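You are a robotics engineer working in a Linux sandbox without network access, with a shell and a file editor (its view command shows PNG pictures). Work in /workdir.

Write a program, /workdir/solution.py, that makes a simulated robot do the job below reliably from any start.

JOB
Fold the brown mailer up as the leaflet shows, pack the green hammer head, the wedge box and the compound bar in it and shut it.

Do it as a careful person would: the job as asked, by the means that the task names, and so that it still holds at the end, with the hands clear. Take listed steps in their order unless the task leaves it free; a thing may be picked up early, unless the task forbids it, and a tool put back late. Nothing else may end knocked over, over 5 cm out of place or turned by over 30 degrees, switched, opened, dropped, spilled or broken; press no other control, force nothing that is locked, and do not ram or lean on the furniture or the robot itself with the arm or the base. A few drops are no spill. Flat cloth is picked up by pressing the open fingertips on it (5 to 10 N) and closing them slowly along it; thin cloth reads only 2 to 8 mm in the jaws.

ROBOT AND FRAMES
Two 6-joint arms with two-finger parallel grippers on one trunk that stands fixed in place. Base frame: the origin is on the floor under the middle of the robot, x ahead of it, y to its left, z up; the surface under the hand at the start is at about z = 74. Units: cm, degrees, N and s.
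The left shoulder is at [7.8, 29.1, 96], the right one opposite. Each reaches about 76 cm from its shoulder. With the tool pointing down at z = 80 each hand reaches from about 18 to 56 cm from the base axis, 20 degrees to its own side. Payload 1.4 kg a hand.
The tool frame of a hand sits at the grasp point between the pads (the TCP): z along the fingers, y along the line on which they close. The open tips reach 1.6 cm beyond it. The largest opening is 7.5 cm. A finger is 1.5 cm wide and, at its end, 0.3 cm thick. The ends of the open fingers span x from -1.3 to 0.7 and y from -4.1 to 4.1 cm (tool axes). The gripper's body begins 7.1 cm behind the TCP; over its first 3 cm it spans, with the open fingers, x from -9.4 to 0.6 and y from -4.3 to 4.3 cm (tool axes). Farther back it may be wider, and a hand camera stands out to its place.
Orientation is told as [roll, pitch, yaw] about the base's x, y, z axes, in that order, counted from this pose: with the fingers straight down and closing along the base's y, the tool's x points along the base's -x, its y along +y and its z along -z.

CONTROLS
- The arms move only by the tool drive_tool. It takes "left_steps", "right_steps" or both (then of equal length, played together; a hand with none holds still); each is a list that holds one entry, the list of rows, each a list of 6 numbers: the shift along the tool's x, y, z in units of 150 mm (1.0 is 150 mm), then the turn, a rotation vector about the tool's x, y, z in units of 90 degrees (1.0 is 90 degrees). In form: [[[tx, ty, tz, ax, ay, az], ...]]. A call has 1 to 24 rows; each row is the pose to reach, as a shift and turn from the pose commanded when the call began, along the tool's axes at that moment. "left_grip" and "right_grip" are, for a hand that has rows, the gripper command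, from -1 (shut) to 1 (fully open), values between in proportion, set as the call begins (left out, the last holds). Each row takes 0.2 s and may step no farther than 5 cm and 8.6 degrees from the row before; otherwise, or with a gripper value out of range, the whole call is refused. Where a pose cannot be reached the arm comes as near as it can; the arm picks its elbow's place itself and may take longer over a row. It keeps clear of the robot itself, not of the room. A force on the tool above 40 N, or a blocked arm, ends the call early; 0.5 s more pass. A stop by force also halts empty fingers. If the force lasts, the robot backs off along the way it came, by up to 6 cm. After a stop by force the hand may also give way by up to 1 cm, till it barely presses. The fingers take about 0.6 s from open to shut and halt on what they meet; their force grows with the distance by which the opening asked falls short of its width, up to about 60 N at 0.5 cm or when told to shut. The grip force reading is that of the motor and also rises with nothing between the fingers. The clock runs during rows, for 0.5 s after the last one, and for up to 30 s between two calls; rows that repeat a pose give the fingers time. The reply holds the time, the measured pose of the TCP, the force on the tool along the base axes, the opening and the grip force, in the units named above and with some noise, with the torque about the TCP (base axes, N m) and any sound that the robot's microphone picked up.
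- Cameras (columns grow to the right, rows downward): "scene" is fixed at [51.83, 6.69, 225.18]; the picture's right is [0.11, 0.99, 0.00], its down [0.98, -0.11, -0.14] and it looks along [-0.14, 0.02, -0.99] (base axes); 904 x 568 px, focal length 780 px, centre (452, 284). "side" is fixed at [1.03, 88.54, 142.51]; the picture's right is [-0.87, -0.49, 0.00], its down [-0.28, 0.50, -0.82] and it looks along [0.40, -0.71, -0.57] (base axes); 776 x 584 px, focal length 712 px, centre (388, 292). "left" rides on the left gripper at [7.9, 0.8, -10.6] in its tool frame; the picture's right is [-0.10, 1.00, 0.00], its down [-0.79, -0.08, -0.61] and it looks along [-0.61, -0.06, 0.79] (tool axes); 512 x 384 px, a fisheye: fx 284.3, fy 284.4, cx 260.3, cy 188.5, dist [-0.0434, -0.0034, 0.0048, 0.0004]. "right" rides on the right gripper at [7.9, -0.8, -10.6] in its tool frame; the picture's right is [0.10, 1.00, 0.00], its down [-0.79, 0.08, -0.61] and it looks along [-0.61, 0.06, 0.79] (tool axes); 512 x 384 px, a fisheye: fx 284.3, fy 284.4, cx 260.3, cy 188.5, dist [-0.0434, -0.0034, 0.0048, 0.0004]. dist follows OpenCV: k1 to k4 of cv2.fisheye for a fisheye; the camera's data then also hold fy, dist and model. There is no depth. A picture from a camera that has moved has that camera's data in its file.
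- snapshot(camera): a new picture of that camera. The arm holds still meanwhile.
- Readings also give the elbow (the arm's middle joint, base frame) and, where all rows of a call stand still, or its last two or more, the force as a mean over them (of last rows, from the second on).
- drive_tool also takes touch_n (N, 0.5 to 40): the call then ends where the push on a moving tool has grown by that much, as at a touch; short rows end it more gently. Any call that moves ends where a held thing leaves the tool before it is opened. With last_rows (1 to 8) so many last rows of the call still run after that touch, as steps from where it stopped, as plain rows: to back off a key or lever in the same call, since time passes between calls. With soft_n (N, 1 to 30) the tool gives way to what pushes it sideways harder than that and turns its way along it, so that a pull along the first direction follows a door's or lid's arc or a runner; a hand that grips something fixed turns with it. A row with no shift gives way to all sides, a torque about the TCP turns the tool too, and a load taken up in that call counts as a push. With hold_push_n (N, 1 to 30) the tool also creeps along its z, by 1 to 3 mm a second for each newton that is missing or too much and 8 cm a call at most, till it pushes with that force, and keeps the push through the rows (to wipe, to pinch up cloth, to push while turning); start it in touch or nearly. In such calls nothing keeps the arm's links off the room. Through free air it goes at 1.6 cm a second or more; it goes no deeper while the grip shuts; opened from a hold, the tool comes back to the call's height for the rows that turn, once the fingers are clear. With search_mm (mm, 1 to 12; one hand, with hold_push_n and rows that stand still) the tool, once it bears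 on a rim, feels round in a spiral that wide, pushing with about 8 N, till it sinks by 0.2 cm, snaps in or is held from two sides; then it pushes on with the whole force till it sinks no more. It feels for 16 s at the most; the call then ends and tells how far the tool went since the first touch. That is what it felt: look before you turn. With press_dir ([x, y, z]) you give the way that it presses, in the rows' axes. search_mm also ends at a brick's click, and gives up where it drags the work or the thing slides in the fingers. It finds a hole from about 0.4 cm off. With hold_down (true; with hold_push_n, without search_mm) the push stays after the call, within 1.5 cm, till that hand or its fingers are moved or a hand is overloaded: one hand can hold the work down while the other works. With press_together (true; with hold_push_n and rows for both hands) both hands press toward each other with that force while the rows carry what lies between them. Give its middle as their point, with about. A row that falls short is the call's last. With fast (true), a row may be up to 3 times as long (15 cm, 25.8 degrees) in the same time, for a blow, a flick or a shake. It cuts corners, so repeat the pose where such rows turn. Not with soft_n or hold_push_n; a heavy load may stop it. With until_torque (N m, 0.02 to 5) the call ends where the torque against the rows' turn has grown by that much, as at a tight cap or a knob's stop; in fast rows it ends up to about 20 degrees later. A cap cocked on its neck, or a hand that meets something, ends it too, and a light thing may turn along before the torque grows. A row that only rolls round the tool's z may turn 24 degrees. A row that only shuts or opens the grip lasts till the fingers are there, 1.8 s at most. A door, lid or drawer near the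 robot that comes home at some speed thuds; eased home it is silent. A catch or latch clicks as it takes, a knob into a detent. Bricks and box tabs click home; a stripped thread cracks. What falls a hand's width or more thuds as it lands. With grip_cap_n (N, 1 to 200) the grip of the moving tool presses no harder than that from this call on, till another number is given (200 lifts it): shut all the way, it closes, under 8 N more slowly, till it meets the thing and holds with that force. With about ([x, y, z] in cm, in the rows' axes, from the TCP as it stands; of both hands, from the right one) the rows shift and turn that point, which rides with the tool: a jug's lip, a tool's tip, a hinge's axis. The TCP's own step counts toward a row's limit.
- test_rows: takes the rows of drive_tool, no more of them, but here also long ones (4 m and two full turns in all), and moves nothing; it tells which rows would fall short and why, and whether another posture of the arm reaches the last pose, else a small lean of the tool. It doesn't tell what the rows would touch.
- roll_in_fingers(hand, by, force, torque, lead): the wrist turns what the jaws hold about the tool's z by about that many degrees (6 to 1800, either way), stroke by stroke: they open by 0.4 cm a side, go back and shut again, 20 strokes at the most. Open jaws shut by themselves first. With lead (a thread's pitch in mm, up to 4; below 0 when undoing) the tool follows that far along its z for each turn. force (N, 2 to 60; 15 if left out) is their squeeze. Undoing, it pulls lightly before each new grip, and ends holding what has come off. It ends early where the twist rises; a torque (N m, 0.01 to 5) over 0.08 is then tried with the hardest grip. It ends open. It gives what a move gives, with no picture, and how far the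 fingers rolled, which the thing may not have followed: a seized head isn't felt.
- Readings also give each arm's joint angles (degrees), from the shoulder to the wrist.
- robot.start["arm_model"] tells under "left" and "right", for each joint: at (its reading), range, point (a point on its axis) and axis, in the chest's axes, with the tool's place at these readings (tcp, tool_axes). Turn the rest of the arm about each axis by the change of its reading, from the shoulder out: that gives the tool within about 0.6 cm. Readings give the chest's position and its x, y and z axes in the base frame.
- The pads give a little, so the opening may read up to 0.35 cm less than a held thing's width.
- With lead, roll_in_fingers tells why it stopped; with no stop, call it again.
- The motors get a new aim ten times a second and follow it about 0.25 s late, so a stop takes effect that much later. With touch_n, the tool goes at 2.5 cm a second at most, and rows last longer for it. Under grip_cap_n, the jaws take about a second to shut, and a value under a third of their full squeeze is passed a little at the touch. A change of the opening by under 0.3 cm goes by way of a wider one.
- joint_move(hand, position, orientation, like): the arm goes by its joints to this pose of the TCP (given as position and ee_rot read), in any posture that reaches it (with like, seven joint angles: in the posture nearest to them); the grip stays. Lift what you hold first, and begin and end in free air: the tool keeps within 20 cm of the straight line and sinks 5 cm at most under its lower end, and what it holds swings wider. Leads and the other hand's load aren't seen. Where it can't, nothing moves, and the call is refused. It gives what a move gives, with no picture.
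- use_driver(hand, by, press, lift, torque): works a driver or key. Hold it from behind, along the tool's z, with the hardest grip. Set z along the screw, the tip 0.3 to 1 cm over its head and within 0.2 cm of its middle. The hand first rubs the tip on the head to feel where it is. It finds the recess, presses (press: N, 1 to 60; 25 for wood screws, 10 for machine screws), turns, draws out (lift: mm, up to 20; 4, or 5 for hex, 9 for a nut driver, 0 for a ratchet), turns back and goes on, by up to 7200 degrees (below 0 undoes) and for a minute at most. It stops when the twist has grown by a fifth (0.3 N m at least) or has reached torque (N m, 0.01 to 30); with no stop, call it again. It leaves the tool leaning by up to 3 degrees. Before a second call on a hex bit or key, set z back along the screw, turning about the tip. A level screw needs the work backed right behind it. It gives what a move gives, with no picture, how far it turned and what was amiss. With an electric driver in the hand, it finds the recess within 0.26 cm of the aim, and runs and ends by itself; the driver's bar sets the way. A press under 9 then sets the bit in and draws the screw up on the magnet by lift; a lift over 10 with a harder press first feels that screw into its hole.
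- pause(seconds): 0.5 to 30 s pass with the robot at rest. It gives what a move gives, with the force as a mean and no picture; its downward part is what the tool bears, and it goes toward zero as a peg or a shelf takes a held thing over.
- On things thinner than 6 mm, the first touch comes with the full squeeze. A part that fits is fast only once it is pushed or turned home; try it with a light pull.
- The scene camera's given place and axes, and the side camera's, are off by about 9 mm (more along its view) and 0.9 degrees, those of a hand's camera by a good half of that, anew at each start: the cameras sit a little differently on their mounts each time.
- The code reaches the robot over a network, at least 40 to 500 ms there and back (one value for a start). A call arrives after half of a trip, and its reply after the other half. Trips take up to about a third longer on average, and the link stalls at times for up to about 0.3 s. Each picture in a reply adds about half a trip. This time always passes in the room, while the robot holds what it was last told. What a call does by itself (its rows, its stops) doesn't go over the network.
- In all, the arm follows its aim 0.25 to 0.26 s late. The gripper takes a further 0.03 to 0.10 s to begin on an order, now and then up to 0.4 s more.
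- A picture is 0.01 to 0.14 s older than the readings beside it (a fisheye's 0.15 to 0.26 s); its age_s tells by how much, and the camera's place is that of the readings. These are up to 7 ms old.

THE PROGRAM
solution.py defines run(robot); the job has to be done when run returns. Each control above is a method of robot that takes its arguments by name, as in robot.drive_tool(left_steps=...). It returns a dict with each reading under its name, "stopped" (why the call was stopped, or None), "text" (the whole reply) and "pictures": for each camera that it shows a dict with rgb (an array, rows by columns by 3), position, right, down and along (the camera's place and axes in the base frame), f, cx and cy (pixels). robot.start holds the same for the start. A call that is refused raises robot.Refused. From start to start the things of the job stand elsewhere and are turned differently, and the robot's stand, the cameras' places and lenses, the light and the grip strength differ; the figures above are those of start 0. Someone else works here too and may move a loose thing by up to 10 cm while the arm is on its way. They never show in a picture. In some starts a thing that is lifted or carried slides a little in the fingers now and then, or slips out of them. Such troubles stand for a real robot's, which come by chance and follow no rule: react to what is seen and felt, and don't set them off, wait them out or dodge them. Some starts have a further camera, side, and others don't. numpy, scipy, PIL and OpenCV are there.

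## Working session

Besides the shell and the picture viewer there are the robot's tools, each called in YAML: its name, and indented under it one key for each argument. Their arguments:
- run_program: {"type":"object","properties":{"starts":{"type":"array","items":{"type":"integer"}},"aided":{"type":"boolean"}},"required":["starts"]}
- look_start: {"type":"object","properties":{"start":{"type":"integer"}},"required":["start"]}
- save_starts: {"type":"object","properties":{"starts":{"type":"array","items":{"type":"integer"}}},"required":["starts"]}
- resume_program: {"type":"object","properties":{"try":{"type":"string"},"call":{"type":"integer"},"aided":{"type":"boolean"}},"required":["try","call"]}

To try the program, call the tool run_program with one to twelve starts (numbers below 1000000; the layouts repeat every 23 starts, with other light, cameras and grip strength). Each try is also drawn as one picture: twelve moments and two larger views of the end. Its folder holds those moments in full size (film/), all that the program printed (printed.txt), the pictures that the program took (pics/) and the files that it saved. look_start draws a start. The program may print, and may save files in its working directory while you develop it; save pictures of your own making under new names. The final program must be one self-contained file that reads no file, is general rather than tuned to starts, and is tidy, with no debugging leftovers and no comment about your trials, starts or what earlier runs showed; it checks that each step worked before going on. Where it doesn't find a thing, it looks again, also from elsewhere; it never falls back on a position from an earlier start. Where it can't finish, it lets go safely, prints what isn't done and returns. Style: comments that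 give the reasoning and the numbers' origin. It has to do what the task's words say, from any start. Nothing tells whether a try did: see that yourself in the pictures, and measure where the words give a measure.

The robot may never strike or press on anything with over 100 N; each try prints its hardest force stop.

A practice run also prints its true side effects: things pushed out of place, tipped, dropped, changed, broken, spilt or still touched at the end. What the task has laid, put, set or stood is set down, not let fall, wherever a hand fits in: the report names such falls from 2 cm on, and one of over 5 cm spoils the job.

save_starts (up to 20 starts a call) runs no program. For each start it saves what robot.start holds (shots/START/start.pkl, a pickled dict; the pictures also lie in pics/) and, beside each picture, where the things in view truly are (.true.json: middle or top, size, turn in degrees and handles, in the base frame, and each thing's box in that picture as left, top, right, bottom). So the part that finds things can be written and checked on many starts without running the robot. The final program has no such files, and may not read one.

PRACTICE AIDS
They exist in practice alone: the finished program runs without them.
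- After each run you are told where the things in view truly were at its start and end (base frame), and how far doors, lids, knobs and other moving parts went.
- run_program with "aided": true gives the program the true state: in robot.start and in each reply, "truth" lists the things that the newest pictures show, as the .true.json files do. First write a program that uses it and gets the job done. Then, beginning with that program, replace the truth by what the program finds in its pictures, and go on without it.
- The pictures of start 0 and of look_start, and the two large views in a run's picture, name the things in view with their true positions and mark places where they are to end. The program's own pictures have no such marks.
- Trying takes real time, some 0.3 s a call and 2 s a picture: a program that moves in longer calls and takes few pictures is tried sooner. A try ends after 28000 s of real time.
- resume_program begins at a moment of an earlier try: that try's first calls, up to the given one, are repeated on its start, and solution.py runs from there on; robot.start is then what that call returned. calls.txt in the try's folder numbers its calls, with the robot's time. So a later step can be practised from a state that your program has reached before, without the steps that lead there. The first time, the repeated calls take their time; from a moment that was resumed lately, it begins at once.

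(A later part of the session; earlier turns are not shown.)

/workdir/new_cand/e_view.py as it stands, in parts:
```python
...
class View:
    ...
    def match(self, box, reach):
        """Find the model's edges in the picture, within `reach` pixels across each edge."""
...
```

run_program:
  starts: [511,507,22,4004,513,515]
  aided: true

```text
start 511: the program ran to its end; ended at 803 s after 550 calls; force stops 2, the hardest at 43 N; side effects: none; picture: runs/100_start511/film.png
truly, at the start (base frame, cm): brown mailer middle [45.3, 14.6, 74.1], turned -117.0 degrees; green hammer head middle [33.3, 42.4, 75.1], turned 31.0 degrees; brown mailer inside top [45.7, 14.4, 74.3], turned -117.0 degrees; wedge box middle [43.5, -29.6, 74.9], turned 119.0 degrees; compound bar middle [45.0, -20.7, 74.9], turned -12.0 degrees; brown mailer right inner wall middle [35.8, -4.2, 74.1], turned to 0.0 degrees (shut 90.0, open 0.0); brown mailer right wall top middle [37.5, -0.9, 74.1], turned to 0.0 degrees (shut 90.0, open 0.0); brown mailer right outer wall middle [39.1, 2.4, 74.1], turned to 0.0 degrees (shut 90.0, open 0.0); brown mailer right front ear middle [31.2, 7.5, 74.1], turned to -0.0 degrees (shut 90.0, open 0.0); brown mailer front wall middle [36.9, 18.9, 74.1], turned to 0.0 degrees (shut 90.0, open 0.0); brown mailer right back ear middle [47.9, -1.0, 74.1], turned to 0.0 degrees (shut 90.0, open 0.0); brown mailer left front ear middle [42.7, 30.2, 74.1], turned to -0.0 degrees (shut 90.0, open 0.0); brown mailer left outer wall middle [51.5, 26.8, 74.1], turned to 0.0 degrees (shut 90.0, open 0.0); brown mailer right lid wing middle [56.9, -4.4, 74.1], turned to 0.0 degrees (shut 90.0, open 0.0); brown mailer left wall top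 middle [53.2, 30.1, 74.1], turned to 0.0 degrees (shut 90.0, open 0.0); brown mailer back wall middle [53.8, 10.3, 74.1], turned to -0.0 degrees (shut 90.0, open 0.0)
truly, at the end (base frame, cm): brown mailer middle [38.1, 0.4, 74.1], turned -90.0 degrees; green hammer head middle [33.3, 42.4, 75.1], turned 31.0 degrees; brown mailer inside top [38.5, 0.4, 74.3], turned -90.0 degrees; wedge box middle [39.2, -44.8, 74.9], turned 155.0 degrees; compound bar middle [51.3, -44.9, 74.9], turned -18.0 degrees; brown mailer left lid wing middle [45.2, 12.1, 86.9], turned to 1.2 degrees (shut 90.0, open 0.0); brown mailer right lid wing middle [45.3, -11.3, 86.9], turned to 1.3 degrees (shut 90.0, open 0.0); brown mailer left wall top middle [38.0, 10.4, 80.9], turned to 81.5 degrees (shut 90.0, open 0.0); brown mailer right wall top middle [38.2, -9.7, 80.9], turned to 84.3 degrees (shut 90.0, open 0.0); brown mailer left front ear middle [34.4, 10.3, 77.6], turned to 89.5 degrees (shut 90.0, open 0.0); brown mailer left outer wall middle [38.0, 10.7, 77.5], turned to 89.6 degrees (shut 90.0, open 0.0); brown mailer left inner wall middle [38.0, 10.0, 77.7], turned to 97.8 degrees (shut 90.0, open 0.0); brown mailer right front ear middle [34.5, -9.7, 77.6], turned to 89.5 degrees (shut 90.0, open 0.0); brown mailer right outer wall middle [38.2, -10.0, 77.5], turned to 89.6 degrees (shut 90.0, open 0.0); brown mailer left back ear middle [41.7, 10.4, 77.6], turned to 89.5 degrees (shut 90.0, open 0.0); brown mailer right inner wall middle [38.2, -9.3, 77.6], turned to 95.0 degrees (shut 90.0, open 0.0)
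truly, parts that move: brown mailer right inner wall turns from 90 (shut) to 0 (open) degrees: 0 at the start, -0.2 to 110.3 on the way, 95 at the end; brown mailer right wall top turns from 90 (shut) to 0 (open) degrees: 0 at the start, -0.1 to 152.7 on the way, 84.3 at the end; brown mailer right outer wall turns from 90 (shut) to 0 (open) degrees: 0 at the start, -0.1 to 90.4 on the way, 89.6 at the end; brown mailer right front ear turns from 90 (shut) to 0 (open) degrees: -0 at the start, -3.8 to 150 on the way, 89.5 at the end; brown mailer front wall turns from 90 (shut) to 0 (open) degrees: 0 at the start, 0 to 139.6 on the way, 85.5 at the end; brown mailer right back ear turns from 90 (shut) to 0 (open) degrees: 0 at the start, -14.5 to 141.1 on the way, 89.5 at the end; brown mailer left front ear turns from 90 (shut) to 0 (open) degrees: -0 at the start, -3.8 to 150 on the way, 89.5 at the end; brown mailer left outer wall turns from 90 (shut) to 0 (open) degrees: 0 at the start, -0.1 to 90.4 on the way, 89.6 at the end
  SEE 71 0.97 | t801 38.1 0.4 -90 Rw=90 Rr=84

start 507: the program ran to its end; ended at 534 s after 481 calls; force stops 0; side effects: none; picture: runs/100_start507/film.png
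truly, at the start (base frame, cm): brown mailer middle [46.7, -17.4, 74.1], turned -21.0 degrees; green hammer head middle [33.3, 12.6, 75.1], turned -33.0 degrees; brown mailer inside top [46.9, -17.0, 74.3], turned -21.0 degrees; wedge box middle [31.7, -34.7, 74.9], turned 81.0 degrees; compound bar middle [39.8, -48.7, 74.9], turned -13.0 degrees; brown mailer left inner wall middle [27.1, -10.0, 74.1], turned to 0.0 degrees (shut 90.0, open 0.0); brown mailer left wall top middle [30.4, -11.2, 74.1], turned to 0.0 degrees (shut 90.0, open 0.0); brown mailer left front ear middle [31.5, -21.6, 74.1], turned to -0.0 degrees (shut 90.0, open 0.0); brown mailer left outer wall middle [33.9, -12.5, 74.1], turned to 0.0 degrees (shut 90.0, open 0.0); brown mailer left back ear middle [38.1, -4.1, 74.1], turned to 0.0 degrees (shut 90.0, open 0.0); brown mailer front wall middle [43.4, -26.2, 74.1], turned to 0.0 degrees (shut 90.0, open 0.0); brown mailer left lid wing middle [42.4, 4.5, 74.1], turned to 0.0 degrees (shut 90.0, open 0.0); brown mailer back wall middle [50.1, -8.4, 74.1], turned to -0.0 degrees (shut 90.0, open 0.0); brown mailer lid middle [53.4, 0.3, 74.1], turned to -0.0 degrees (shut 90.0, open 0.0); brown mailer right front ear middle [55.4, -30.6, 74.1], turned to -0.0 degrees (shut 90.0, open 0.0); brown mailer tuck flap middle [56.5, 8.7, 74.1], turned to -0.0 degrees (shut 90.0, open 0.0)
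truly, at the end (base frame, cm): brown mailer middle [37.7, -0.9, 74.1], turned -91.0 degrees; green hammer head middle [39.1, 45.8, 75.1], turned 116.0 degrees; brown mailer inside top [38.1, -0.9, 74.3], turned -91.0 degrees; wedge box middle [51.4, -46.5, 74.9], turned 160.0 degrees; compound bar middle [39.8, -48.7, 74.9], turned -13.0 degrees; brown mailer right lid wing middle [44.7, -12.7, 86.9], turned to 0.1 degrees (shut 90.0, open 0.0); brown mailer left lid wing middle [45.0, 10.7, 86.9], turned to 1.3 degrees (shut 90.0, open 0.0); brown mailer right wall top middle [37.5, -10.9, 80.9], turned to 79.9 degrees (shut 90.0, open 0.0); brown mailer left wall top middle [37.9, 9.1, 80.9], turned to 80.4 degrees (shut 90.0, open 0.0); brown mailer right front ear middle [33.9, -10.8, 77.5], turned to 89.5 degrees (shut 90.0, open 0.0); brown mailer right outer wall middle [37.5, -11.2, 77.5], turned to 89.6 degrees (shut 90.0, open 0.0); brown mailer right inner wall middle [37.5, -10.5, 77.7], turned to 99.4 degrees (shut 90.0, open 0.0); brown mailer left front ear middle [34.3, 9.2, 77.5], turned to 89.5 degrees (shut 90.0, open 0.0); brown mailer right back ear middle [41.2, -11.0, 77.6], turned to 89.5 degrees (shut 90.0, open 0.0); brown mailer left outer wall middle [37.9, 9.5, 77.5], turned to 89.6 degrees (shut 90.0, open 0.0); brown mailer left inner wall middle [37.9, 8.8, 77.7], turned to 98.9 degrees (shut 90.0, open 0.0)
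truly, parts that move: brown mailer left inner wall turns from 90 (shut) to 0 (open) degrees: 0 at the start, 0 to 110.1 on the way, 98.9 at the end; brown mailer left wall top turns from 90 (shut) to 0 (open) degrees: 0 at the start, 0 to 95.7 on the way, 80.4 at the end; brown mailer left front ear turns from 90 (shut) to 0 (open) degrees: -0 at the start, -4 to 150.9 on the way, 89.5 at the end; brown mailer left outer wall turns from 90 (shut) to 0 (open) degrees: 0 at the start, -0.1 to 90.4 on the way, 89.6 at the end; brown mailer left back ear turns from 90 (shut) to 0 (open) degrees: 0 at the start, -9.3 to 141.4 on the way, 89.5 at the end; brown mailer front wall turns from 90 (shut) to 0 (open) degrees: 0 at the start, 0 to 139.7 on the way, 86.6 at the end; brown mailer left lid wing turns from 90 (shut) to 0 (open) degrees: 0 at the start, 0 to 1.4 on the way, 1.3 at the end; brown mailer back wall turns from 90 (shut) to 0 (open) degrees: -0 at the start, -0.1 to 141.2 on the way, 85.3 at the end
  SEE 64 0.95 | t534 37.7 -0.9 -91 Lr=80

start 22: the program ran to its end; ended at 501 s after 435 calls; force stops 0; side effects: none; picture: runs/100_start22/film.png
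truly, at the start (base frame, cm): brown mailer middle [32.6, 18.2, 74.1], turned -125.0 degrees; green hammer head middle [46.8, 49.6, 75.1], turned -29.0 degrees; brown mailer inside top [32.9, 18.0, 74.3], turned -125.0 degrees; wedge box middle [27.3, -20.2, 74.9], turned -135.0 degrees; compound bar middle [56.7, -9.2, 74.9], turned -151.0 degrees; brown mailer left front ear middle [32.1, 34.0, 74.1], turned to -0.0 degrees (shut 90.0, open 0.0); brown mailer left wall top middle [42.5, 32.5, 74.1], turned to 0.0 degrees (shut 90.0, open 0.0); brown mailer left outer wall middle [40.4, 29.5, 74.1], turned to 0.0 degrees (shut 90.0, open 0.0); brown mailer right inner wall middle [20.6, 0.9, 74.1], turned to 0.0 degrees (shut 90.0, open 0.0); brown mailer right back ear middle [33.0, 2.4, 74.1], turned to 0.0 degrees (shut 90.0, open 0.0); brown mailer right wall top middle [22.7, 3.9, 74.1], turned to 0.0 degrees (shut 90.0, open 0.0); brown mailer left inner wall middle [44.5, 35.5, 74.1], turned to 0.0 degrees (shut 90.0, open 0.0); brown mailer right outer wall middle [24.8, 6.9, 74.1], turned to 0.0 degrees (shut 90.0, open 0.0); brown mailer right lid wing middle [41.5, -2.2, 74.1], turned to 0.0 degrees (shut 90.0, open 0.0); brown mailer front wall middle [24.8, 23.6, 74.1], turned to 0.0 degrees (shut 90.0, open 0.0); brown mailer left back ear middle [47.5, 23.4, 74.1], turned to 0.0 degrees (shut 90.0, open 0.0)
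truly, at the end (base frame, cm): brown mailer middle [37.8, -0.3, 74.1], turned -89.0 degrees; green hammer head middle [46.8, 49.6, 75.1], turned -29.0 degrees; brown mailer inside top [38.2, -0.3, 74.3], turned -89.0 degrees; wedge box middle [40.6, -39.7, 74.9], turned 165.0 degrees; compound bar middle [53.0, -39.6, 74.9], turned 169.0 degrees; brown mailer right lid wing middle [44.9, -11.9, 86.9], turned to 0.3 degrees (shut 90.0, open 0.0); brown mailer left lid wing middle [44.6, 11.5, 86.9], turned to 1.3 degrees (shut 90.0, open 0.0); brown mailer right wall top middle [37.9, -10.3, 80.9], turned to 80.9 degrees (shut 90.0, open 0.0); brown mailer left wall top middle [37.6, 9.7, 80.9], turned to 80.2 degrees (shut 90.0, open 0.0); brown mailer right outer wall middle [37.9, -10.7, 77.5], turned to 89.6 degrees (shut 90.0, open 0.0); brown mailer right inner wall middle [37.9, -10.0, 77.7], turned to 98.4 degrees (shut 90.0, open 0.0); brown mailer right back ear middle [41.5, -10.3, 77.6], turned to 89.5 degrees (shut 90.0, open 0.0); brown mailer left outer wall middle [37.6, 10.0, 77.5], turned to 89.6 degrees (shut 90.0, open 0.0); brown mailer left front ear middle [34.1, 9.7, 77.5], turned to 89.5 degrees (shut 90.0, open 0.0); brown mailer left inner wall middle [37.6, 9.3, 77.7], turned to 99.1 degrees (shut 90.0, open 0.0); brown mailer left back ear middle [41.3, 9.7, 77.6], turned to 89.5 degrees (shut 90.0, open 0.0)
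truly, parts that move: brown mailer left front ear turns from 90 (shut) to 0 (open) degrees: -0 at the start, -3.6 to 149.1 on the way, 89.5 at the end; brown mailer left wall top turns from 90 (shut) to 0 (open) degrees: 0 at the start, -0.2 to 98 on the way, 80.2 at the end; brown mailer left outer wall turns from 90 (shut) to 0 (open) degrees: 0 at the start, -0.1 to 90.4 on the way, 89.6 at the end; brown mailer right inner wall turns from 90 (shut) to 0 (open) degrees: 0 at the start, 0 to 99.5 on the way, 98.4 at the end; brown mailer right back ear turns from 90 (shut) to 0 (open) degrees: 0 at the start, -10.6 to 143.6 on the way, 89.5 at the end; brown mailer right wall top turns from 90 (shut) to 0 (open) degrees: 0 at the start, -0.1 to 92 on the way, 80.9 at the end; brown mailer left inner wall turns from 90 (shut) to 0 (open) degrees: 0 at the start, 0 to 100.2 on the way, 99.1 at the end; brown mailer right outer wall turns from 90 (shut) to 0 (open) degrees: 0 at the start, 0 to 90.4 on the way, 89.6 at the end
  SEE 62 0.96 | t501 37.8 -0.3 -89 Lbe=90 Lw=90

start 4004: the program ran to its end; ended at 543 s after 496 calls; force stops 0; side effects: none; picture: runs/100_start4004/film.png
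truly, at the start (base frame, cm): brown mailer middle [44.7, 27.4, 74.1], turned 124.0 degrees; green hammer head middle [39.2, 56.4, 75.1], turned 12.0 degrees; brown mailer inside top [44.3, 27.2, 74.3], turned 124.0 degrees; wedge box middle [36.9, -20.6, 74.9], turned -179.0 degrees; compound bar middle [56.5, -10.0, 74.9], turned 89.0 degrees; brown mailer right back ear middle [29.8, 32.8, 74.1], turned to 0.0 degrees (shut 90.0, open 0.0); brown mailer right lid wing middle [22.4, 26.6, 74.1], turned to 0.0 degrees (shut 90.0, open 0.0); brown mailer right outer wall middle [37.0, 38.8, 74.1], turned to 0.0 degrees (shut 90.0, open 0.0); brown mailer right wall top middle [35.0, 41.8, 74.1], turned to 0.0 degrees (shut 90.0, open 0.0); brown mailer back wall middle [36.7, 22.1, 74.1], turned to -0.0 degrees (shut 90.0, open 0.0); brown mailer right inner wall middle [33.0, 44.8, 74.1], turned to 0.0 degrees (shut 90.0, open 0.0); brown mailer left lid wing middle [35.5, 7.1, 74.1], turned to 0.0 degrees (shut 90.0, open 0.0); brown mailer lid middle [29.0, 16.9, 74.1], turned to -0.0 degrees (shut 90.0, open 0.0); brown mailer tuck flap middle [21.5, 11.9, 74.1], turned to -0.0 degrees (shut 90.0, open 0.0); brown mailer right front ear middle [45.3, 43.2, 74.1], turned to -0.0 degrees (shut 90.0, open 0.0); brown mailer left back ear middle [44.0, 11.6, 74.1], turned to 0.0 degrees (shut 90.0, open 0.0)
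truly, at the end (base frame, cm): brown mailer middle [38.9, 0.0, 74.1], turned -89.0 degrees; green hammer head middle [39.2, 56.4, 75.1], turned 12.0 degrees; brown mailer inside top [39.3, 0.1, 74.3], turned -89.0 degrees; wedge box middle [41.7, -41.1, 74.9], turned 162.0 degrees; compound bar middle [53.4, -40.6, 74.9], turned -12.0 degrees; brown mailer right lid wing middle [46.3, -11.5, 86.9], turned to 0.2 degrees (shut 90.0, open 0.0); brown mailer left lid wing middle [45.9, 11.9, 86.9], turned to 1.3 degrees (shut 90.0, open 0.0); brown mailer right wall top middle [39.1, -10.0, 80.9], turned to 80.2 degrees (shut 90.0, open 0.0); brown mailer left wall top middle [38.8, 10.1, 80.9], turned to 80.5 degrees (shut 90.0, open 0.0); brown mailer right front ear middle [35.5, -10.0, 77.5], turned to 89.5 degrees (shut 90.0, open 0.0); brown mailer right outer wall middle [39.1, -10.3, 77.5], turned to 89.6 degrees (shut 90.0, open 0.0); brown mailer right inner wall middle [39.1, -9.6, 77.7], turned to 99.1 degrees (shut 90.0, open 0.0); brown mailer left front ear middle [35.2, 10.0, 77.5], turned to 89.5 degrees (shut 90.0, open 0.0); brown mailer right back ear middle [42.8, -9.9, 77.6], turned to 89.5 degrees (shut 90.0, open 0.0); brown mailer left outer wall middle [38.8, 10.4, 77.5], turned to 89.6 degrees (shut 90.0, open 0.0); brown mailer left inner wall middle [38.8, 9.7, 77.7], turned to 98.8 degrees (shut 90.0, open 0.0)
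truly, parts that move: brown mailer right back ear turns from 90 (shut) to 0 (open) degrees: 0 at the start, -6.2 to 143.7 on the way, 89.5 at the end; brown mailer right lid wing turns from 90 (shut) to 0 (open) degrees: 0 at the start, 0 to 0.3 on the way, 0.2 at the end; brown mailer right outer wall turns from 90 (shut) to 0 (open) degrees: 0 at the start, -0.1 to 90.4 on the way, 89.6 at the end; brown mailer right wall top turns from 90 (shut) to 0 (open) degrees: 0 at the start, -0.1 to 99.2 on the way, 80.2 at the end; brown mailer back wall turns from 90 (shut) to 0 (open) degrees: -0 at the start, -0.1 to 139.3 on the way, 85.3 at the end; brown mailer right inner wall turns from 90 (shut) to 0 (open) degrees: 0 at the start, 0 to 102.3 on the way, 99.1 at the end; brown mailer left lid wing turns from 90 (shut) to 0 (open) degrees: 0 at the start, -0.1 to 1.4 on the way, 1.3 at the end; brown mailer lid turns from 90 (shut) to 0 (open) degrees: -0 at the start, -0 to 8.9 on the way, 0.3 at the end
  SEE 68 0.97 | t543 38.9 0 -89 Lw=90 Lr=80

start 513: the program ran to its end; ended at 502 s after 440 calls; force stops 0; side effects: none; picture: runs/100_start513/film.png
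truly, at the start (base frame, cm): brown mailer middle [34.9, 0.9, 74.1], turned -90.0 degrees; green hammer head middle [40.5, 47.3, 75.1], turned -118.0 degrees; brown mailer inside top [35.3, 0.9, 74.3], turned -90.0 degrees; wedge box middle [23.8, -25.0, 74.9], turned 45.0 degrees; compound bar middle [46.6, -31.4, 74.9], turned 21.0 degrees; brown mailer right outer wall middle [34.9, -12.8, 74.1], turned to 0.0 degrees (shut 90.0, open 0.0); brown mailer right front ear middle [25.5, -11.9, 74.1], turned to -0.0 degrees (shut 90.0, open 0.0); brown mailer left outer wall middle [34.9, 14.6, 74.1], turned to 0.0 degrees (shut 90.0, open 0.0); brown mailer right wall top middle [34.9, -16.5, 74.1], turned to 0.0 degrees (shut 90.0, open 0.0); brown mailer left front ear middle [25.6, 13.6, 74.1], turned to -0.0 degrees (shut 90.0, open 0.0); brown mailer left wall top middle [34.9, 18.2, 74.1], turned to 0.0 degrees (shut 90.0, open 0.0); brown mailer right inner wall middle [34.9, -20.2, 74.1], turned to 0.0 degrees (shut 90.0, open 0.0); brown mailer front wall middle [25.4, 0.9, 74.1], turned to 0.0 degrees (shut 90.0, open 0.0); brown mailer left inner wall middle [34.9, 21.9, 74.1], turned to 0.0 degrees (shut 90.0, open 0.0); brown mailer right back ear middle [44.3, -11.9, 74.1], turned to 0.0 degrees (shut 90.0, open 0.0); brown mailer left back ear middle [44.3, 13.6, 74.1], turned to 0.0 degrees (shut 90.0, open 0.0)
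truly, at the end (base frame, cm): brown mailer middle [38.1, -0.3, 74.1], turned -90.0 degrees; green hammer head middle [40.5, 47.3, 75.1], turned -118.0 degrees; brown mailer inside top [38.5, -0.3, 74.3], turned -90.0 degrees; wedge box middle [38.4, -45.2, 74.9], turned -64.0 degrees; compound bar middle [50.5, -44.8, 74.9], turned -18.0 degrees; brown mailer right lid wing middle [45.2, -12.0, 86.9], turned to 0.2 degrees (shut 90.0, open 0.0); brown mailer left lid wing middle [45.2, 11.4, 86.9], turned to 1.3 degrees (shut 90.0, open 0.0); brown mailer right wall top middle [38.1, -10.3, 80.9], turned to 80.4 degrees (shut 90.0, open 0.0); brown mailer left wall top middle [38.2, 9.7, 80.9], turned to 80.2 degrees (shut 90.0, open 0.0); brown mailer right front ear middle [34.6, -10.3, 77.5], turned to 89.5 degrees (shut 90.0, open 0.0); brown mailer right outer wall middle [38.1, -10.7, 77.5], turned to 89.6 degrees (shut 90.0, open 0.0); brown mailer right inner wall middle [38.1, -10.0, 77.7], turned to 98.9 degrees (shut 90.0, open 0.0); brown mailer left front ear middle [34.6, 9.7, 77.5], turned to 89.5 degrees (shut 90.0, open 0.0); brown mailer left outer wall middle [38.2, 10.0, 77.5], turned to 89.6 degrees (shut 90.0, open 0.0); brown mailer left inner wall middle [38.2, 9.3, 77.7], turned to 99.1 degrees (shut 90.0, open 0.0); brown mailer right back ear middle [41.8, -10.3, 77.6], turned to 89.5 degrees (shut 90.0, open 0.0)
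truly, parts that move: brown mailer right outer wall turns from 90 (shut) to 0 (open) degrees: 0 at the start, 0 to 90.4 on the way, 89.6 at the end; brown mailer right front ear turns from 90 (shut) to 0 (open) degrees: -0 at the start, -3.9 to 148.4 on the way, 89.5 at the end; brown mailer left outer wall turns from 90 (shut) to 0 (open) degrees: 0 at the start, -0.1 to 90.4 on the way, 89.6 at the end; brown mailer right wall top turns from 90 (shut) to 0 (open) degrees: 0 at the start, -0.2 to 100.1 on the way, 80.4 at the end; brown mailer left front ear turns from 90 (shut) to 0 (open) degrees: -0 at the start, -3.9 to 152.3 on the way, 89.5 at the end; brown mailer left wall top turns from 90 (shut) to 0 (open) degrees: 0 at the start, -0.1 to 97.1 on the way, 80.2 at the end; brown mailer right inner wall turns from 90 (shut) to 0 (open) degrees: 0 at the start, 0 to 100.2 on the way, 98.9 at the end; brown mailer front wall turns from 90 (shut) to 0 (open) degrees: 0 at the start, 0 to 139.5 on the way, 87.4 at the end
  SEE 63 0.93 | t502 38.1 -0.3 -90 Lw=90 Lr=80

start 515: the program ran to its end; ended at 665 s after 462 calls; force stops 0; side effects: none; picture: runs/100_start515/film.png
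truly, at the start (base frame, cm): brown mailer middle [47.6, 5.2, 74.1], turned 4.0 degrees; green hammer head middle [49.3, 45.9, 75.1], turned -5.0 degrees; brown mailer inside top [47.6, 5.6, 74.3], turned 4.0 degrees; wedge box middle [44.2, -36.3, 74.9], turned 147.0 degrees; compound bar middle [34.7, -33.2, 74.9], turned 22.0 degrees; brown mailer left back ear middle [34.3, 13.7, 74.1], turned to 0.0 degrees (shut 90.0, open 0.0); brown mailer left lid wing middle [34.6, 23.3, 74.1], turned to 0.0 degrees (shut 90.0, open 0.0); brown mailer back wall middle [47.0, 14.7, 74.1], turned to -0.0 degrees (shut 90.0, open 0.0); brown mailer left outer wall middle [33.9, 4.3, 74.1], turned to 0.0 degrees (shut 90.0, open 0.0); brown mailer lid middle [46.3, 24.0, 74.1], turned to -0.0 degrees (shut 90.0, open 0.0); brown mailer left wall top middle [30.3, 4.1, 74.1], turned to 0.0 degrees (shut 90.0, open 0.0); brown mailer left front ear middle [35.5, -5.0, 74.1], turned to -0.0 degrees (shut 90.0, open 0.0); brown mailer left inner wall middle [26.6, 3.8, 74.1], turned to 0.0 degrees (shut 90.0, open 0.0); brown mailer tuck flap middle [45.7, 33.0, 74.1], turned to -0.0 degrees (shut 90.0, open 0.0); brown mailer front wall middle [48.3, -4.2, 74.1], turned to 0.0 degrees (shut 90.0, open 0.0); brown mailer right lid wing middle [58.0, 24.9, 74.1], turned to 0.0 degrees (shut 90.0, open 0.0)
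truly, at the end (base frame, cm): brown mailer middle [38.2, -0.4, 74.1], turned -91.0 degrees; green hammer head middle [49.3, 45.9, 75.1], turned -5.0 degrees; brown mailer inside top [38.6, -0.4, 74.3], turned -91.0 degrees; wedge box middle [39.8, -45.8, 74.9], turned 154.0 degrees; compound bar middle [52.1, -45.8, 74.9], turned -19.0 degrees; brown mailer right lid wing middle [45.1, -12.1, 86.9], turned to 0.1 degrees (shut 90.0, open 0.0); brown mailer left lid wing middle [45.3, 11.3, 86.9], turned to 1.3 degrees (shut 90.0, open 0.0); brown mailer right wall top middle [38.1, -10.4, 80.9], turned to 81.3 degrees (shut 90.0, open 0.0); brown mailer left wall top middle [38.3, 9.7, 80.9], turned to 80.5 degrees (shut 90.0, open 0.0); brown mailer right front ear middle [34.6, -10.3, 77.5], turned to 89.5 degrees (shut 90.0, open 0.0); brown mailer right outer wall middle [38.1, -10.7, 77.5], turned to 89.6 degrees (shut 90.0, open 0.0); brown mailer left front ear middle [34.8, 9.7, 77.5], turned to 89.5 degrees (shut 90.0, open 0.0); brown mailer right inner wall middle [38.1, -10.0, 77.7], turned to 98.1 degrees (shut 90.0, open 0.0); brown mailer left outer wall middle [38.4, 10.0, 77.5], turned to 89.6 degrees (shut 90.0, open 0.0); brown mailer left inner wall middle [38.3, 9.3, 77.7], turned to 98.8 degrees (shut 90.0, open 0.0); brown mailer right back ear middle [41.8, -10.4, 77.6], turned to 89.5 degrees (shut 90.0, open 0.0)
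truly, parts that move: brown mailer left back ear turns from 90 (shut) to 0 (open) degrees: 0 at the start, -11.5 to 144.7 on the way, 89.5 at the end; brown mailer left lid wing turns from 90 (shut) to 0 (open) degrees: 0 at the start, 0 to 1.4 on the way, 1.3 at the end; brown mailer back wall turns from 90 (shut) to 0 (open) degrees: -0 at the start, -0.1 to 142.2 on the way, 86 at the end; brown mailer left outer wall turns from 90 (shut) to 0 (open) degrees: 0 at the start, -0.1 to 90.4 on the way, 89.6 at the end; brown mailer lid turns from 90 (shut) to 0 (open) degrees: -0 at the start, -0 to 8.9 on the way, 0.3 at the end; brown mailer left wall top turns from 90 (shut) to 0 (open) degrees: 0 at the start, -0.1 to 98 on the way, 80.5 at the end; brown mailer left front ear turns from 90 (shut) to 0 (open) degrees: -0 at the start, -4.6 to 151.6 on the way, 89.5 at the end; brown mailer left inner wall turns from 90 (shut) to 0 (open) degrees: 0 at the start, 0 to 107 on the way, 98.8 at the end
  SEE 64 0.96 | t663 38.2 -0.4 -91 Lw=90 Lr=80
```

```bash
cd /workdir; for r in runs/100_*; do echo $r; sed -n '/raise_back/,/fold_ears/p' $r/notes.txt | tail -5; sed -n '/lock_side/,$p' $r/notes.txt | grep -E '^#|shut|pressed|>>|Trouble|FAIL'; done
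```

```text
runs/100_start22
  up [-0.1 -0.1  0.4] 0.02 | t224 
  SEE 47 0.95 | t230 38.3 -1.9 -105 ba=34
  over [-0.2 -0.3 -0.5] 0.02 | t252 
  SEE 48 0.96 | t261 37.4 -1.7 -109
#228 fold_ears left
#324 lock_side
   >> heard: click, click
  shut 29.6 [-0.2  1.  -0.1] 0.89 | t444 
#386 lock_side
   >> heard: click, click
  shut 7.5 [ 0.1  0.6 -0.3] 0.92 | t491 
runs/100_start4004
  up [-0.1  0.1  0.4] 0.0 | t266 
  SEE 53 0.97 | t272 38.4 -1.9 -105 ba=34
  over [-0.3 -0.4 -0.2] 0.0 | t293 
  SEE 54 0.95 | t302 37.3 -1.6 -109
#275 fold_ears left
#371 lock_side
  shut 25.6 [-0.1  1.  -0.3] 0.89 | t476 
   >> heard: click, click
  pressed 10 10.1 [-0.1  0.7  0.3] 0.91 | t478 
#438 lock_side
  shut 31.4 [-0.   0.9 -0.3] 0.86 | t525 
  pressed 10 29.0 [0.1 0.6 0.3] 0.85 | t528 
  pressed 15 28.7 [0.1 0.7 0.4] 0.85 | t529 
  pressed 20 28.3 [0.1 0.8 0.5] 0.85 | t530 
   >> heard: click, click
runs/100_start507
  up [-0.1 -0.1  0.4] 0.0 | t225 
  SEE 47 0.95 | t232 37.1 -2.2 -105 ba=34
  over [-0.3  0.1 -0.7] 0.0 | t253 
  SEE 48 0.87 | t262 35.9 -1.9 -109
#235 fold_ears left
#331 lock_side
  shut 22.1 [-0.2  0.8 -0.5] 0.87 | t438 
   >> heard: click, click
  pressed 10 8.8 [-0.2  0.4  0.2] 0.92 | t441 
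#398 lock_side
  shut 54.3 [ 0.8  0.7 -0.6] 2.12 | t488 
   >> left hand out of reach, approached as far as the arm can: row 1 (row 1: the arm can't take that pose from this posture; short by 0.0 cm and 3.0 degrees)
Trouble with the step 'lock the second side': the arm cannot go on from its posture.
#447 lock_side
  pressed 10 23.0 [-0.1  0.3  0.5] 0.88 | t517 
  pressed 15 23.1 [-0.1  0.3  0.6] 0.88 | t517 
  pressed 20 22.6 [-0.3  0.4  0.6] 0.88 | t518 
  pressed 10 9.2 [-0.1  0.2  0.4] 0.9 | t522 
  pressed 15 9.3 [-0.2  0.3  0.5] 0.9 | t523 
   >> heard: click, click
  pressed 20 9.5 [-0.3  0.5  0.9] 0.91 | t524 
runs/100_start511
  up [-0.1  0.1  0.3] 0.0 | t280 
  SEE 46 0.94 | t288 37.1 -2.2 -106 ba=34
  over [-0.2 -0.1 -0.9] 0.0 | t313 
  SEE 47 0.94 | t324 36.4 -2.1 -108 Rbe=-4
#225 fold_ears left
#321 lock_side
  shut 0.6 [ 0.3  0.7 -0.4] 0.95 | t550 
  pressed 10 11.7 [0.2 0.5 0.1] 0.35 | t554 
  pressed 15 12.1 [0.2 0.6 0.2] 0.35 | t555 
  pressed 20 11.8 [0.1 0.6 0.3] 0.39 | t556 
#392 lock_side
  shut 1.7 [ 1.9 -0.7 -5.2] 0.85 | t613 
  pressed 10 34.1 [ 1.8 -1.2 -4.4] 0.0 | t617 
   >> stopped in row 1 (right hand): the force on the tool passed its limit at 43 N (the readings are from after the stop); the commanded pose is now the measured one
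   >> stopped in row 5 (right hand): the force on the tool passed its limit at 41 N (the readings are from after the stop); the commanded pose is now the measured one
  pressed 15 0.0 [ 3.7 -1.3 -3.1] 0.01 | t622 
  pressed 20 0.1 [ 3.7 -1.2 -2.9] 0.01 | t624 
#435 lock_side
  shut 27.3 [ 0.1  0.8 -0.3] 0.87 | t740 
   >> heard: click, click
#511 lock_side
  shut 21.2 [-0.2  0.9 -0.3] 0.86 | t786 
   >> heard: click, click
runs/100_start513
  up [-0.1  0.1  0.4] 0.0 | t222 
  SEE 48 0.96 | t228 38 -2.4 -106 ba=34
  over [-0.1 -0.9 -0.2] 0.0 | t249 
  SEE 49 0.84 | t258 36.8 -2.1 -110
#230 fold_ears left
#326 lock_side
   >> heard: click, click
  shut 6.4 [-0.   0.9 -0.2] 0.92 | t442 
#388 lock_side
  shut 7.9 [ 0.1  0.9 -0.3] 0.94 | t490 
   >> heard: click, click
runs/100_start515
  up [-0.2  0.2  0.3] 0.0 | t313 
  SEE 49 0.94 | t320 37.5 -2.4 -107 ba=34
  over [-0.3  0.  -0.6] 0.0 | t346 
  SEE 50 0.96 | t356 36.5 -2.1 -110
#247 fold_ears left
#343 lock_side
  shut 26.6 [-0.1  0.8 -0.5] 0.88 | t583 
   >> heard: click, click
#409 lock_side
  shut 11.5 [-0.   0.8 -0.4] 0.9 | t646 
   >> heard: click, click
  pressed 10 6.7 [-0.1  0.6  0.3] 0.93 | t650 
```

```bash
cd /workdir && sed -n '/#225/,$p' runs/100_start511/notes.txt | cut -c1-170; grep -E 'calibrated' runs/100_start511/notes.txt; ls runs/100_start511/pics/*.png | sed 's/.*\///; s/.png//' | tail -48 | tr '\n' ' '
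```

```text
#225 fold_ears left
  SEE 48 0.86 | t340 39.8 -0.9 -90
  SEE 49 0.95 | t350 39.6 -0.8 -91 ba=76
  ear [-0.  -0.4 -0.3] 0.01 | t369 
  ear [0.  0.3 0.2] 0.01 | t389 
  SEE 50 0.95 | t393 39.7 -0.8 -91 fr=87 ba=72 Lfe=81 Lbe=78
#276 fold_ears right
  SEE 51 0.89 | t401 39.7 -0.8 -91
  SEE 52 0.89 | t411 39.7 -0.8 -91
  ear [-0.  -0.3 -0.3] 0.0 | t431 
  ear [-0.1  0.2  0.3] 0.0 | t450 
  SEE 53 0.91 | t455 39.7 -0.8 -91 Rfe=81 Rbe=76
#321 lock_side
  SEE 54 0.93 !Rfe 74.4 | t460 37.3 0.5 -90
  under [-0.1  0.2  0.2] 0.0 | t468 
  up [ 0.5  0.2 -0.2] 6.78 | t474 
  half [-0.2  0.2  0.4] 6.79 | t479 
  free [-0.3  0.3  0.4] 6.79 | t482 
  propped [-0.   0.2  0.3] 0.02 | t488 
  unpropped [-0.3  0.3  0.5] 6.79 | t492 
  SEE 55 0.94 | t494 37 0.9 -88 fr=81 ba=90 Rfe=90 Rbe=90 Rw=90 Rr=42 Rl=10
  retaken [-0.4  0.3  0.5] 6.79 | t504 
  narrow [-0.7  0.5  1. ] 2.49 | t505 
  narrow [-1.1  0.5  0.9] 1.37 | t507 
  crease 7 [-0.2  0.5  0.2] 1.35 | t508 
  free [-0.1  0.5  0.2] 1.35 | t512 
  propped [-0.1  0.2  0.2] 0.0 | t517 
  meanwhile [0.6 0.6 0.9] 1.33 | t519 
  meanwhile [1.1 1.  1.1] 1.35 | t520 
  unpropped [1.1 1.  1.1] 1.36 | t524 
  SEE 56 0.94 !Rr 85.5 !Rl 13.0 | t525 36.7 1 -87 fr=86 Rr=99 Rl=19
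  retaken [1.  0.9 1.1] 1.35 | t535 
  crease 14 [1.1 1.2 1.3] 1.35 | t536 
  crease 18 [1.1 1.2 1.3] 1.35 | t537 
  parted [1.4 1.1 1.3] 2.73 | t539 
  back [0.5 0.8 1.2] 2.74 | t540 
  level [-3.4  0.8  1.4] 5.99 | t542 
  128 [-0.8  1.5  1.3] 4.82 | t546 
  down [-0.8  1.3  1. ] 4.02 | t548 
  shut 0.6 [ 0.3  0.7 -0.4] 0.95 | t550 
  pressed 10 11.7 [0.2 0.5 0.1] 0.35 | t554 
  pressed 15 12.1 [0.2 0.6 0.2] 0.35 | t555 
  pressed 20 11.8 [0.1 0.6 0.3] 0.39 | t556 
  SEE 57 0.88 !Rfe 89.7 !Rbe 90.2 | t562 36.9 0.8 -87 fr=88 ba=78 Rfe=81 Rbe=76
  SEE 58 0.88 !Rfe 89.6 !Rbe 90.2 | t562 36.9 0.8 -87
#392 lock_side
  SEE 59 0.84 !Rfe 89.6 !Rbe 90.1 | t569 37.4 0.5 -89
  up [-0.1 -0.   0.2] 7.51 | t577 
  free [0.1 0.1 0.1] 7.51 | t581 
  propped [-0.1  0.2  0.2] 0.0 | t586 
  unpropped [0.2 0.2 0.1] 7.51 | t590 
  SEE 60 0.88 !Rfe 89.7 !Rbe 89.8 !Rw -2.7 !Rr 50.7 !Rl 74.6 | t592 36.5 5.1 -87 fr=72 ba=81 Rw=41 Rr=84 Rl=25
  retaken [ 0.3  0.1 -0. ] 7.51 | t603 
  caught [ 1.7 -0.6 -2.2] 4.76 | t607 
  128 [ 2.1 -0.6 -3. ] 4.74 | t609 
  down [ 2.1 -0.6 -4.2] 4.01 | t611 
  shut 1.7 [ 1.9 -0.7 -5.2] 0.85 | t613 
  pressed 10 34.1 [ 1.8 -1.2 -4.4] 0.0 | t617 
   >> stopped in row 1 (right hand): the force on the tool passed its limit at 43 N (the readings are from after the stop); the commanded pose is now the measured one
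   >> stopped in row 5 (right hand): the force on the tool passed its limit at 41 N (the readings are from after the stop); the commanded pose is now the measured one
  pressed 15 0.0 [ 3.7 -1.3 -3.1] 0.01 | t622 
  pressed 20 0.1 [ 3.7 -1.2 -2.9] 0.01 | t624 
  SEE 61 0.81 !Rfe 90.0 !Rl 96.2 !Lfe 75.2 | t630 37.3 3.9 -89 fr=86 Rl=48
  SEE 62 0.81 !Rfe 90.0 !Rl 96.2 !Lfe 75.2 | t630 37.3 4 -89
#435 lock_side
  SEE 63 0.79 !Rfe 89.9 !Rr 15.8 !Rl 98.1 | t638 37.5 3.5 -89 Rr=62
  SEE 64 0.93 !Rfe 89.9 !Rbe 89.9 !Rr 15.7 !Rl 98.0 | t651 37.6 0 -90 ba=78
  under [-0.1  0.2  0.3] 0.0 | t658 
  up [ 0.4  0.2 -0.1] 6.82 | t665 
  half [-0.2  0.4  0.2] 6.82 | t669 
  free [-0.3  0.4  0.3] 6.82 | t673 
  propped [-0.2  0.1  0.2] 0.0 | t679 
  unpropped [-0.4  0.3  0.4] 6.82 | t683 
  SEE 65 0.83 !Rfe 89.9 | t684 37 -0.8 -94 fr=81 ba=87 Lfe=90 Lbe=90 Lw=90 Lr=42 Ll=9
  retaken [-0.5  0.4  0.4] 6.82 | t695 
  narrow [-0.7  0.5  0.9] 2.45 | t696 
  narrow [-1.3  0.4  1. ] 1.37 | t698 
  crease 7 [-0.6  0.5  0. ] 1.4 | t699 
  free [-0.6  0.5  0. ] 1.36 | t703 
  propped [-0.2 -0.2  0.2] 0.0 | t708 
  meanwhile [-0.4  0.5  0.1] 1.36 | t710 
  meanwhile [-0.3  0.5  0.1] 1.39 | t711 
  unpropped [-0.3  0.5  0.1] 1.39 | t715 
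  SEE 66 0.83 !Rfe 89.9 !Lr 91.6 !Ll 11.2 | t716 36.4 -1.1 -97 fr=86 Lr=98 Ll=3
  retaken [-0.3  0.5  0.2] 1.35 | t726 
  crease 14 [-0.4  0.8  0.2] 1.37 | t727 
  crease 18 [-0.4  0.8  0.3] 1.37 | t728 
  parted [-0.2  0.7  0.2] 2.77 | t730 
  back [0.  0.7 0.5] 2.74 | t731 
  level [0.2 0.8 0.6] 6.0 | t732 
  128 [-0.5  0.9  0.7] 4.8 | t736 
  down [-0.3  1.1  0.7] 4.0 | t738 
  shut 27.3 [ 0.1  0.8 -0.3] 0.87 | t740 
   >> heard: click, click
  SEE 67 0.95 !Rfe 89.9 !Rbe 89.8 !Rr 17.8 !Rl 90.4 | t749 36.5 -1.2 -98 fr=88 ba=85 Rfe=83 Rbe=79 Rw=38 Ll=98
#511 lock_side
  SEE 68 0.89 !Rfe 89.8 !Rbe 89.7 !Rr 19.8 !Rl 90.4 | t756 36.7 -1.2 -99 Lr=81
  SEE 69 0.89 !fr 99.8 !Rfe 89.8 !Rbe 89.8 | t768 37.8 0.2 -90
  up [-0.1  0.2  0.2] 7.49 | t776 
  caught [ 0.   0.1 -0.3] 4.78 | t779 
  128 [-0.3  0.8  0.7] 4.81 | t782 
  down [-0.5  1.   0.7] 4.02 | t784 
  shut 21.2 [-0.2  0.9 -0.3] 0.86 | t786 
   >> heard: click, click
  SEE 70 0.95 !fr 99.8 | t794 38 0.4 -89 fr=86 Rfe=90 Rl=95
  SEE 71 0.97 | t801 38.1 0.4 -90 Rw=90 Rr=84
  calibrated 24 1 11 12 0 | t54 
  calibrated 36 2 17 17 0 | t163 
307_scene 308_left 312_scene 313_left 314_right 321_scene 322_right 353_scene 354_right 358_scene 359_right 377_scene 378_left 397_scene 398_left 425_scene 426_right 427_scene 428_right 431_scene 432_right 442_scene 443_left 469_scene 470_right 471_scene 472_right 476_scene 477_left 478_right 486_scene 487_left 504_scene 505_right 523_scene 524_right 547_scene 548_left 552_scene 553_left 554_right 562_scene 563_right 580_scene 581_right 585_scene 586_left 587_right 
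```

```bash
cd /workdir && python3 - <<'E'
import glob,re
for r in sorted(glob.glob('runs/08[7-9]*/notes.txt')+glob.glob('runs/096*/notes.txt')+glob.glob('runs/100*/notes.txt')):
    row=[]
    for l in open(r):
        m=re.match(r'\s+(crease 7|meanwhile|crease 14|crease 18|parted|back|level) \[\s*(\S+)\s+(\S+)\s+(\S+?)\s*\]',l)
        if m:
            row.append('%s %4.1f/%.1f'%(m[1][0]+m[1][-2:].strip()*(m[1][0]=='c'),float(m[2]),float(m[4])))
            if m[1]=='level': print(r[5:-10].ljust(14),' | '.join(row));row=[]
        elif row and 'SEE' in l: row.append(' '.join(re.findall(r'[LR][rl]=\d+',l)))
E
```

```text
087_start4004  c7 -0.9/-0.3 | m -0.5/0.2 | m -0.5/0.1 |  | c14 -0.7/0.3 | c18 -0.7/0.4 | p -0.6/0.2 | b -0.2/0.5 | l  0.0/0.9
087_start4004  c7 -0.1/-0.1 | c14 -0.1/0.2 | c18 -0.1/0.3 | p  0.0/0.2 | b  0.2/0.4 | l  0.4/0.5
088_start10    c7 -0.1/-0.6 | m  0.8/-0.3 | m  0.8/-0.3 | Rr=78 Rl=8 | c14 -0.1/0.0 | c18 -0.1/0.1 | p  0.1/-0.0 | b  0.2/0.3 | l  0.5/0.5
088_start10    c7 -0.1/-0.0 | c14 -0.1/0.3 | c18 -0.1/0.4 | p  0.1/0.2 | b  0.2/0.2 | l  0.5/0.4
088_start2002  c7 -0.4/-0.4 | m  0.4/-0.0 | m  0.4/-0.1 | Rr=82 Rl=8 | c14 -0.5/0.2 | c18 -0.5/0.3 | p -0.4/0.2 | b -0.2/0.3 | l  0.2/0.8
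088_start2002  c7 -0.2/0.1 | c14 -0.1/0.3 | c18 -0.2/0.4 | p  0.1/0.3 | b -0.0/0.6 | l  0.3/0.5
088_start22    c7 -0.4/-0.4 | m  0.5/-0.1 | m  0.6/-0.2 | Rr=71 Rl=9 | c14 -0.5/-0.1 | c18 -0.5/0.1 | p -0.4/-0.1 | b  0.1/0.1 | l  0.3/0.5
088_start22    c7 -0.2/-0.1 | m  0.4/0.3 | m  0.5/0.2 | Lr=95 Ll=7 | c14 -0.1/0.5 | c18 -0.1/0.6 | p  0.3/0.4 | b  0.3/0.4 | l  0.5/0.6
088_start3003  c7 -0.2/-0.7 | m  0.8/-0.5 | m  0.8/-0.5 | Rr=73 Rl=8 | c14 -0.2/-0.1 | c18 -0.2/-0.1 | p  0.0/-0.1 | b  0.1/0.2 | l  0.5/0.7
088_start3003  c7 -0.8/-0.2 | c14 -0.7/-0.0 | c18 -0.8/0.0 | p -0.6/0.0 | b -0.0/0.1 | l -0.2/0.9
088_start4004  c7 -0.8/-0.4 | m  0.5/-0.1 | m  0.6/-0.2 | Rr=77 Rl=9 | c14 -0.4/0.1 | c18 -0.5/0.3 | p -0.3/0.1 | b -0.0/0.6 | l  0.3/0.6
088_start4004  c7 -0.1/-0.1 | c14  0.0/0.2 | c18  0.0/0.3 | p  0.1/0.2 | b  0.3/0.2 | l  0.4/0.3
088_start9009  c7 -0.5/-0.4 | m  0.4/-0.2 | m  0.5/-0.2 | Rr=76 Rl=5 | c14 -0.5/0.1 | c18 -0.5/0.2 | p -0.4/0.0 | b -0.0/0.3 | l  0.3/0.9
088_start9009  c7 -0.3/0.0 | c14 -0.2/0.2 | c18 -0.2/0.4 | p -0.1/0.2 | b  0.0/0.4 | l  0.1/0.7
089_start10    c7 -0.3/-0.4 | m -0.1/0.2 | m -0.0/0.1 | Rr=97 Rl=6 | c14 -0.2/0.3 | c18 -0.2/0.4 | p -0.1/0.2 | b  0.1/0.2 | l  0.5/0.7
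089_start10    c7  0.1/-0.0 | c14  0.1/0.3 | c18  0.4/1.2 | p  1.1/1.3 | b  0.3/1.1 | l -3.4/1.7
089_start22    c7 -0.8/-0.2 | m -0.5/0.1 | m -0.5/0.0 | Rr=84 Rl=2 | c14 -0.7/0.3 | c18 -0.8/0.4 | p -0.7/0.2 | b -0.3/0.5 | l -0.0/1.0
089_start22    c7 -0.2/0.1 | c14 -0.2/0.2 | c18 -0.2/0.3 | p -0.0/0.3 | b  0.1/0.4 | l  0.3/0.4
089_start3003  c7 -0.7/-0.5 | m  0.2/-0.4 | m  0.2/-0.4 | Rr=80 Rl=3 | c14 -0.5/-0.0 | c18 -0.6/0.0 | p -0.3/-0.0 | b  0.1/0.5 | l  0.4/0.7
089_start3003  c7 -0.7/-0.2 | c14 -0.7/0.0 | c18 -0.7/0.1 | p -0.4/0.1 | b  0.0/0.2 | l  0.4/0.5
089_start4004  c7 -1.0/-0.2 | m -0.1/0.0 | m -0.1/-0.1 | Rr=79 Rl=3 | c14 -0.7/0.1 | c18 -0.8/0.4 | p -0.7/0.2 | b -0.3/0.4 | l  0.2/1.0
089_start4004  c7 -0.0/-0.0 | c14  0.1/0.2 | c18  0.0/0.4 | p  0.2/0.3 | b  0.2/0.3 | l  0.4/0.3
089_start9009  c7 -0.9/-0.1 | m  0.0/-0.0 | m  0.0/-0.1 | Rr=81 Rl=2 | c14 -0.8/0.2 | c18 -0.7/0.3 | p -0.7/0.1 | b -0.3/0.4 | l  0.1/0.9
089_start9009  c7 -0.3/-0.0 | c14 -0.2/0.3 | c18 -0.2/0.4 | p -0.1/0.2 | b  0.0/0.4 | l  0.2/0.6
096_start507   c7 -0.7/-0.3 | m -0.4/0.2 | m -0.4/0.1 | Rr=95 Rl=4 | c14 -0.5/0.2 | c18 -0.6/0.4 | p -0.4/0.2 | b  0.0/0.5 | l  0.3/0.6
096_start507   c7 -0.4/0.0 | c14 -0.3/0.2 | c18 -0.3/0.4 | p -0.1/0.3 | b  0.1/0.4 | l  0.3/0.5
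100_start22    c7 -1.1/-0.1 | m  0.0/0.0 | m  0.0/-0.1 | Rr=78 Rl=3 | c14 -1.0/0.1 | c18 -1.0/0.3 | p -0.9/0.1 | b -0.5/0.5 | l  0.0/1.0
100_start22    c7 -0.2/-0.1 | c14 -0.0/0.1 | c18 -0.0/0.2 | p  0.1/0.1 | b  0.3/0.2 | l  0.7/0.4
100_start4004  c7 -0.8/-0.1 | m -0.3/0.1 | m -0.3/0.0 | Rr=80 Rl=3 | c14 -0.6/0.2 | c18 -0.6/0.5 | p -0.5/0.3 | b -0.1/0.3 | l  0.2/1.0
100_start4004  c7 -0.2/-0.0 | c14 -0.1/0.1 | c18 -0.1/0.3 | p  0.0/0.2 | b  0.2/0.4 | l  0.4/0.6
100_start507   c7 -0.9/-0.2 | m -0.3/-0.0 | m -0.3/-0.1 | Rr=81 Rl=2 | c14 -0.7/0.2 | c18 -0.7/0.3 | p -0.6/0.2 | b -0.3/0.5 | l  0.2/0.9
100_start507   c7 -0.2/0.0 | c14 -0.1/0.2 | c18 -0.2/0.3 | p  0.0/0.2 | b  0.2/0.3 | l  0.4/0.4
100_start511   c7 -0.2/0.2 | m  0.6/0.9 | m  1.1/1.1 | Rr=99 Rl=19 | c14  1.1/1.3 | c18  1.1/1.3 | p  1.4/1.3 | b  0.5/1.2 | l -3.4/1.4
100_start511   c7 -0.6/0.0 | m -0.4/0.1 | m -0.3/0.1 | Lr=98 Ll=3 | c14 -0.4/0.2 | c18 -0.4/0.3 | p -0.2/0.2 | b  0.0/0.5 | l  0.2/0.6
100_start513   c7 -0.5/-0.4 | m -0.2/0.1 | m -0.2/-0.0 | Rr=93 Rl=4 | c14 -0.5/0.2 | c18 -0.5/0.3 | p -0.3/0.2 | b -0.0/0.5 | l  0.2/0.9
100_start513   c7 -0.1/-0.1 | c14 -0.0/0.1 | c18 -0.0/0.2 | p  0.2/0.2 | b  0.2/0.4 | l  0.4/0.5
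100_start515   c7 -0.7/-0.1 | m -0.4/0.2 | m -0.4/0.2 | Rr=99 Rl=2 | c14 -0.6/0.2 | c18 -0.6/0.3 | p -0.5/0.2 | b -0.2/0.4 | l  0.3/0.8
100_start515   c7 -0.2/-0.1 | c14 -0.1/0.1 | c18 -0.1/0.2 | p  0.0/0.2 | b  0.1/0.4 | l  0.4/0.5
```

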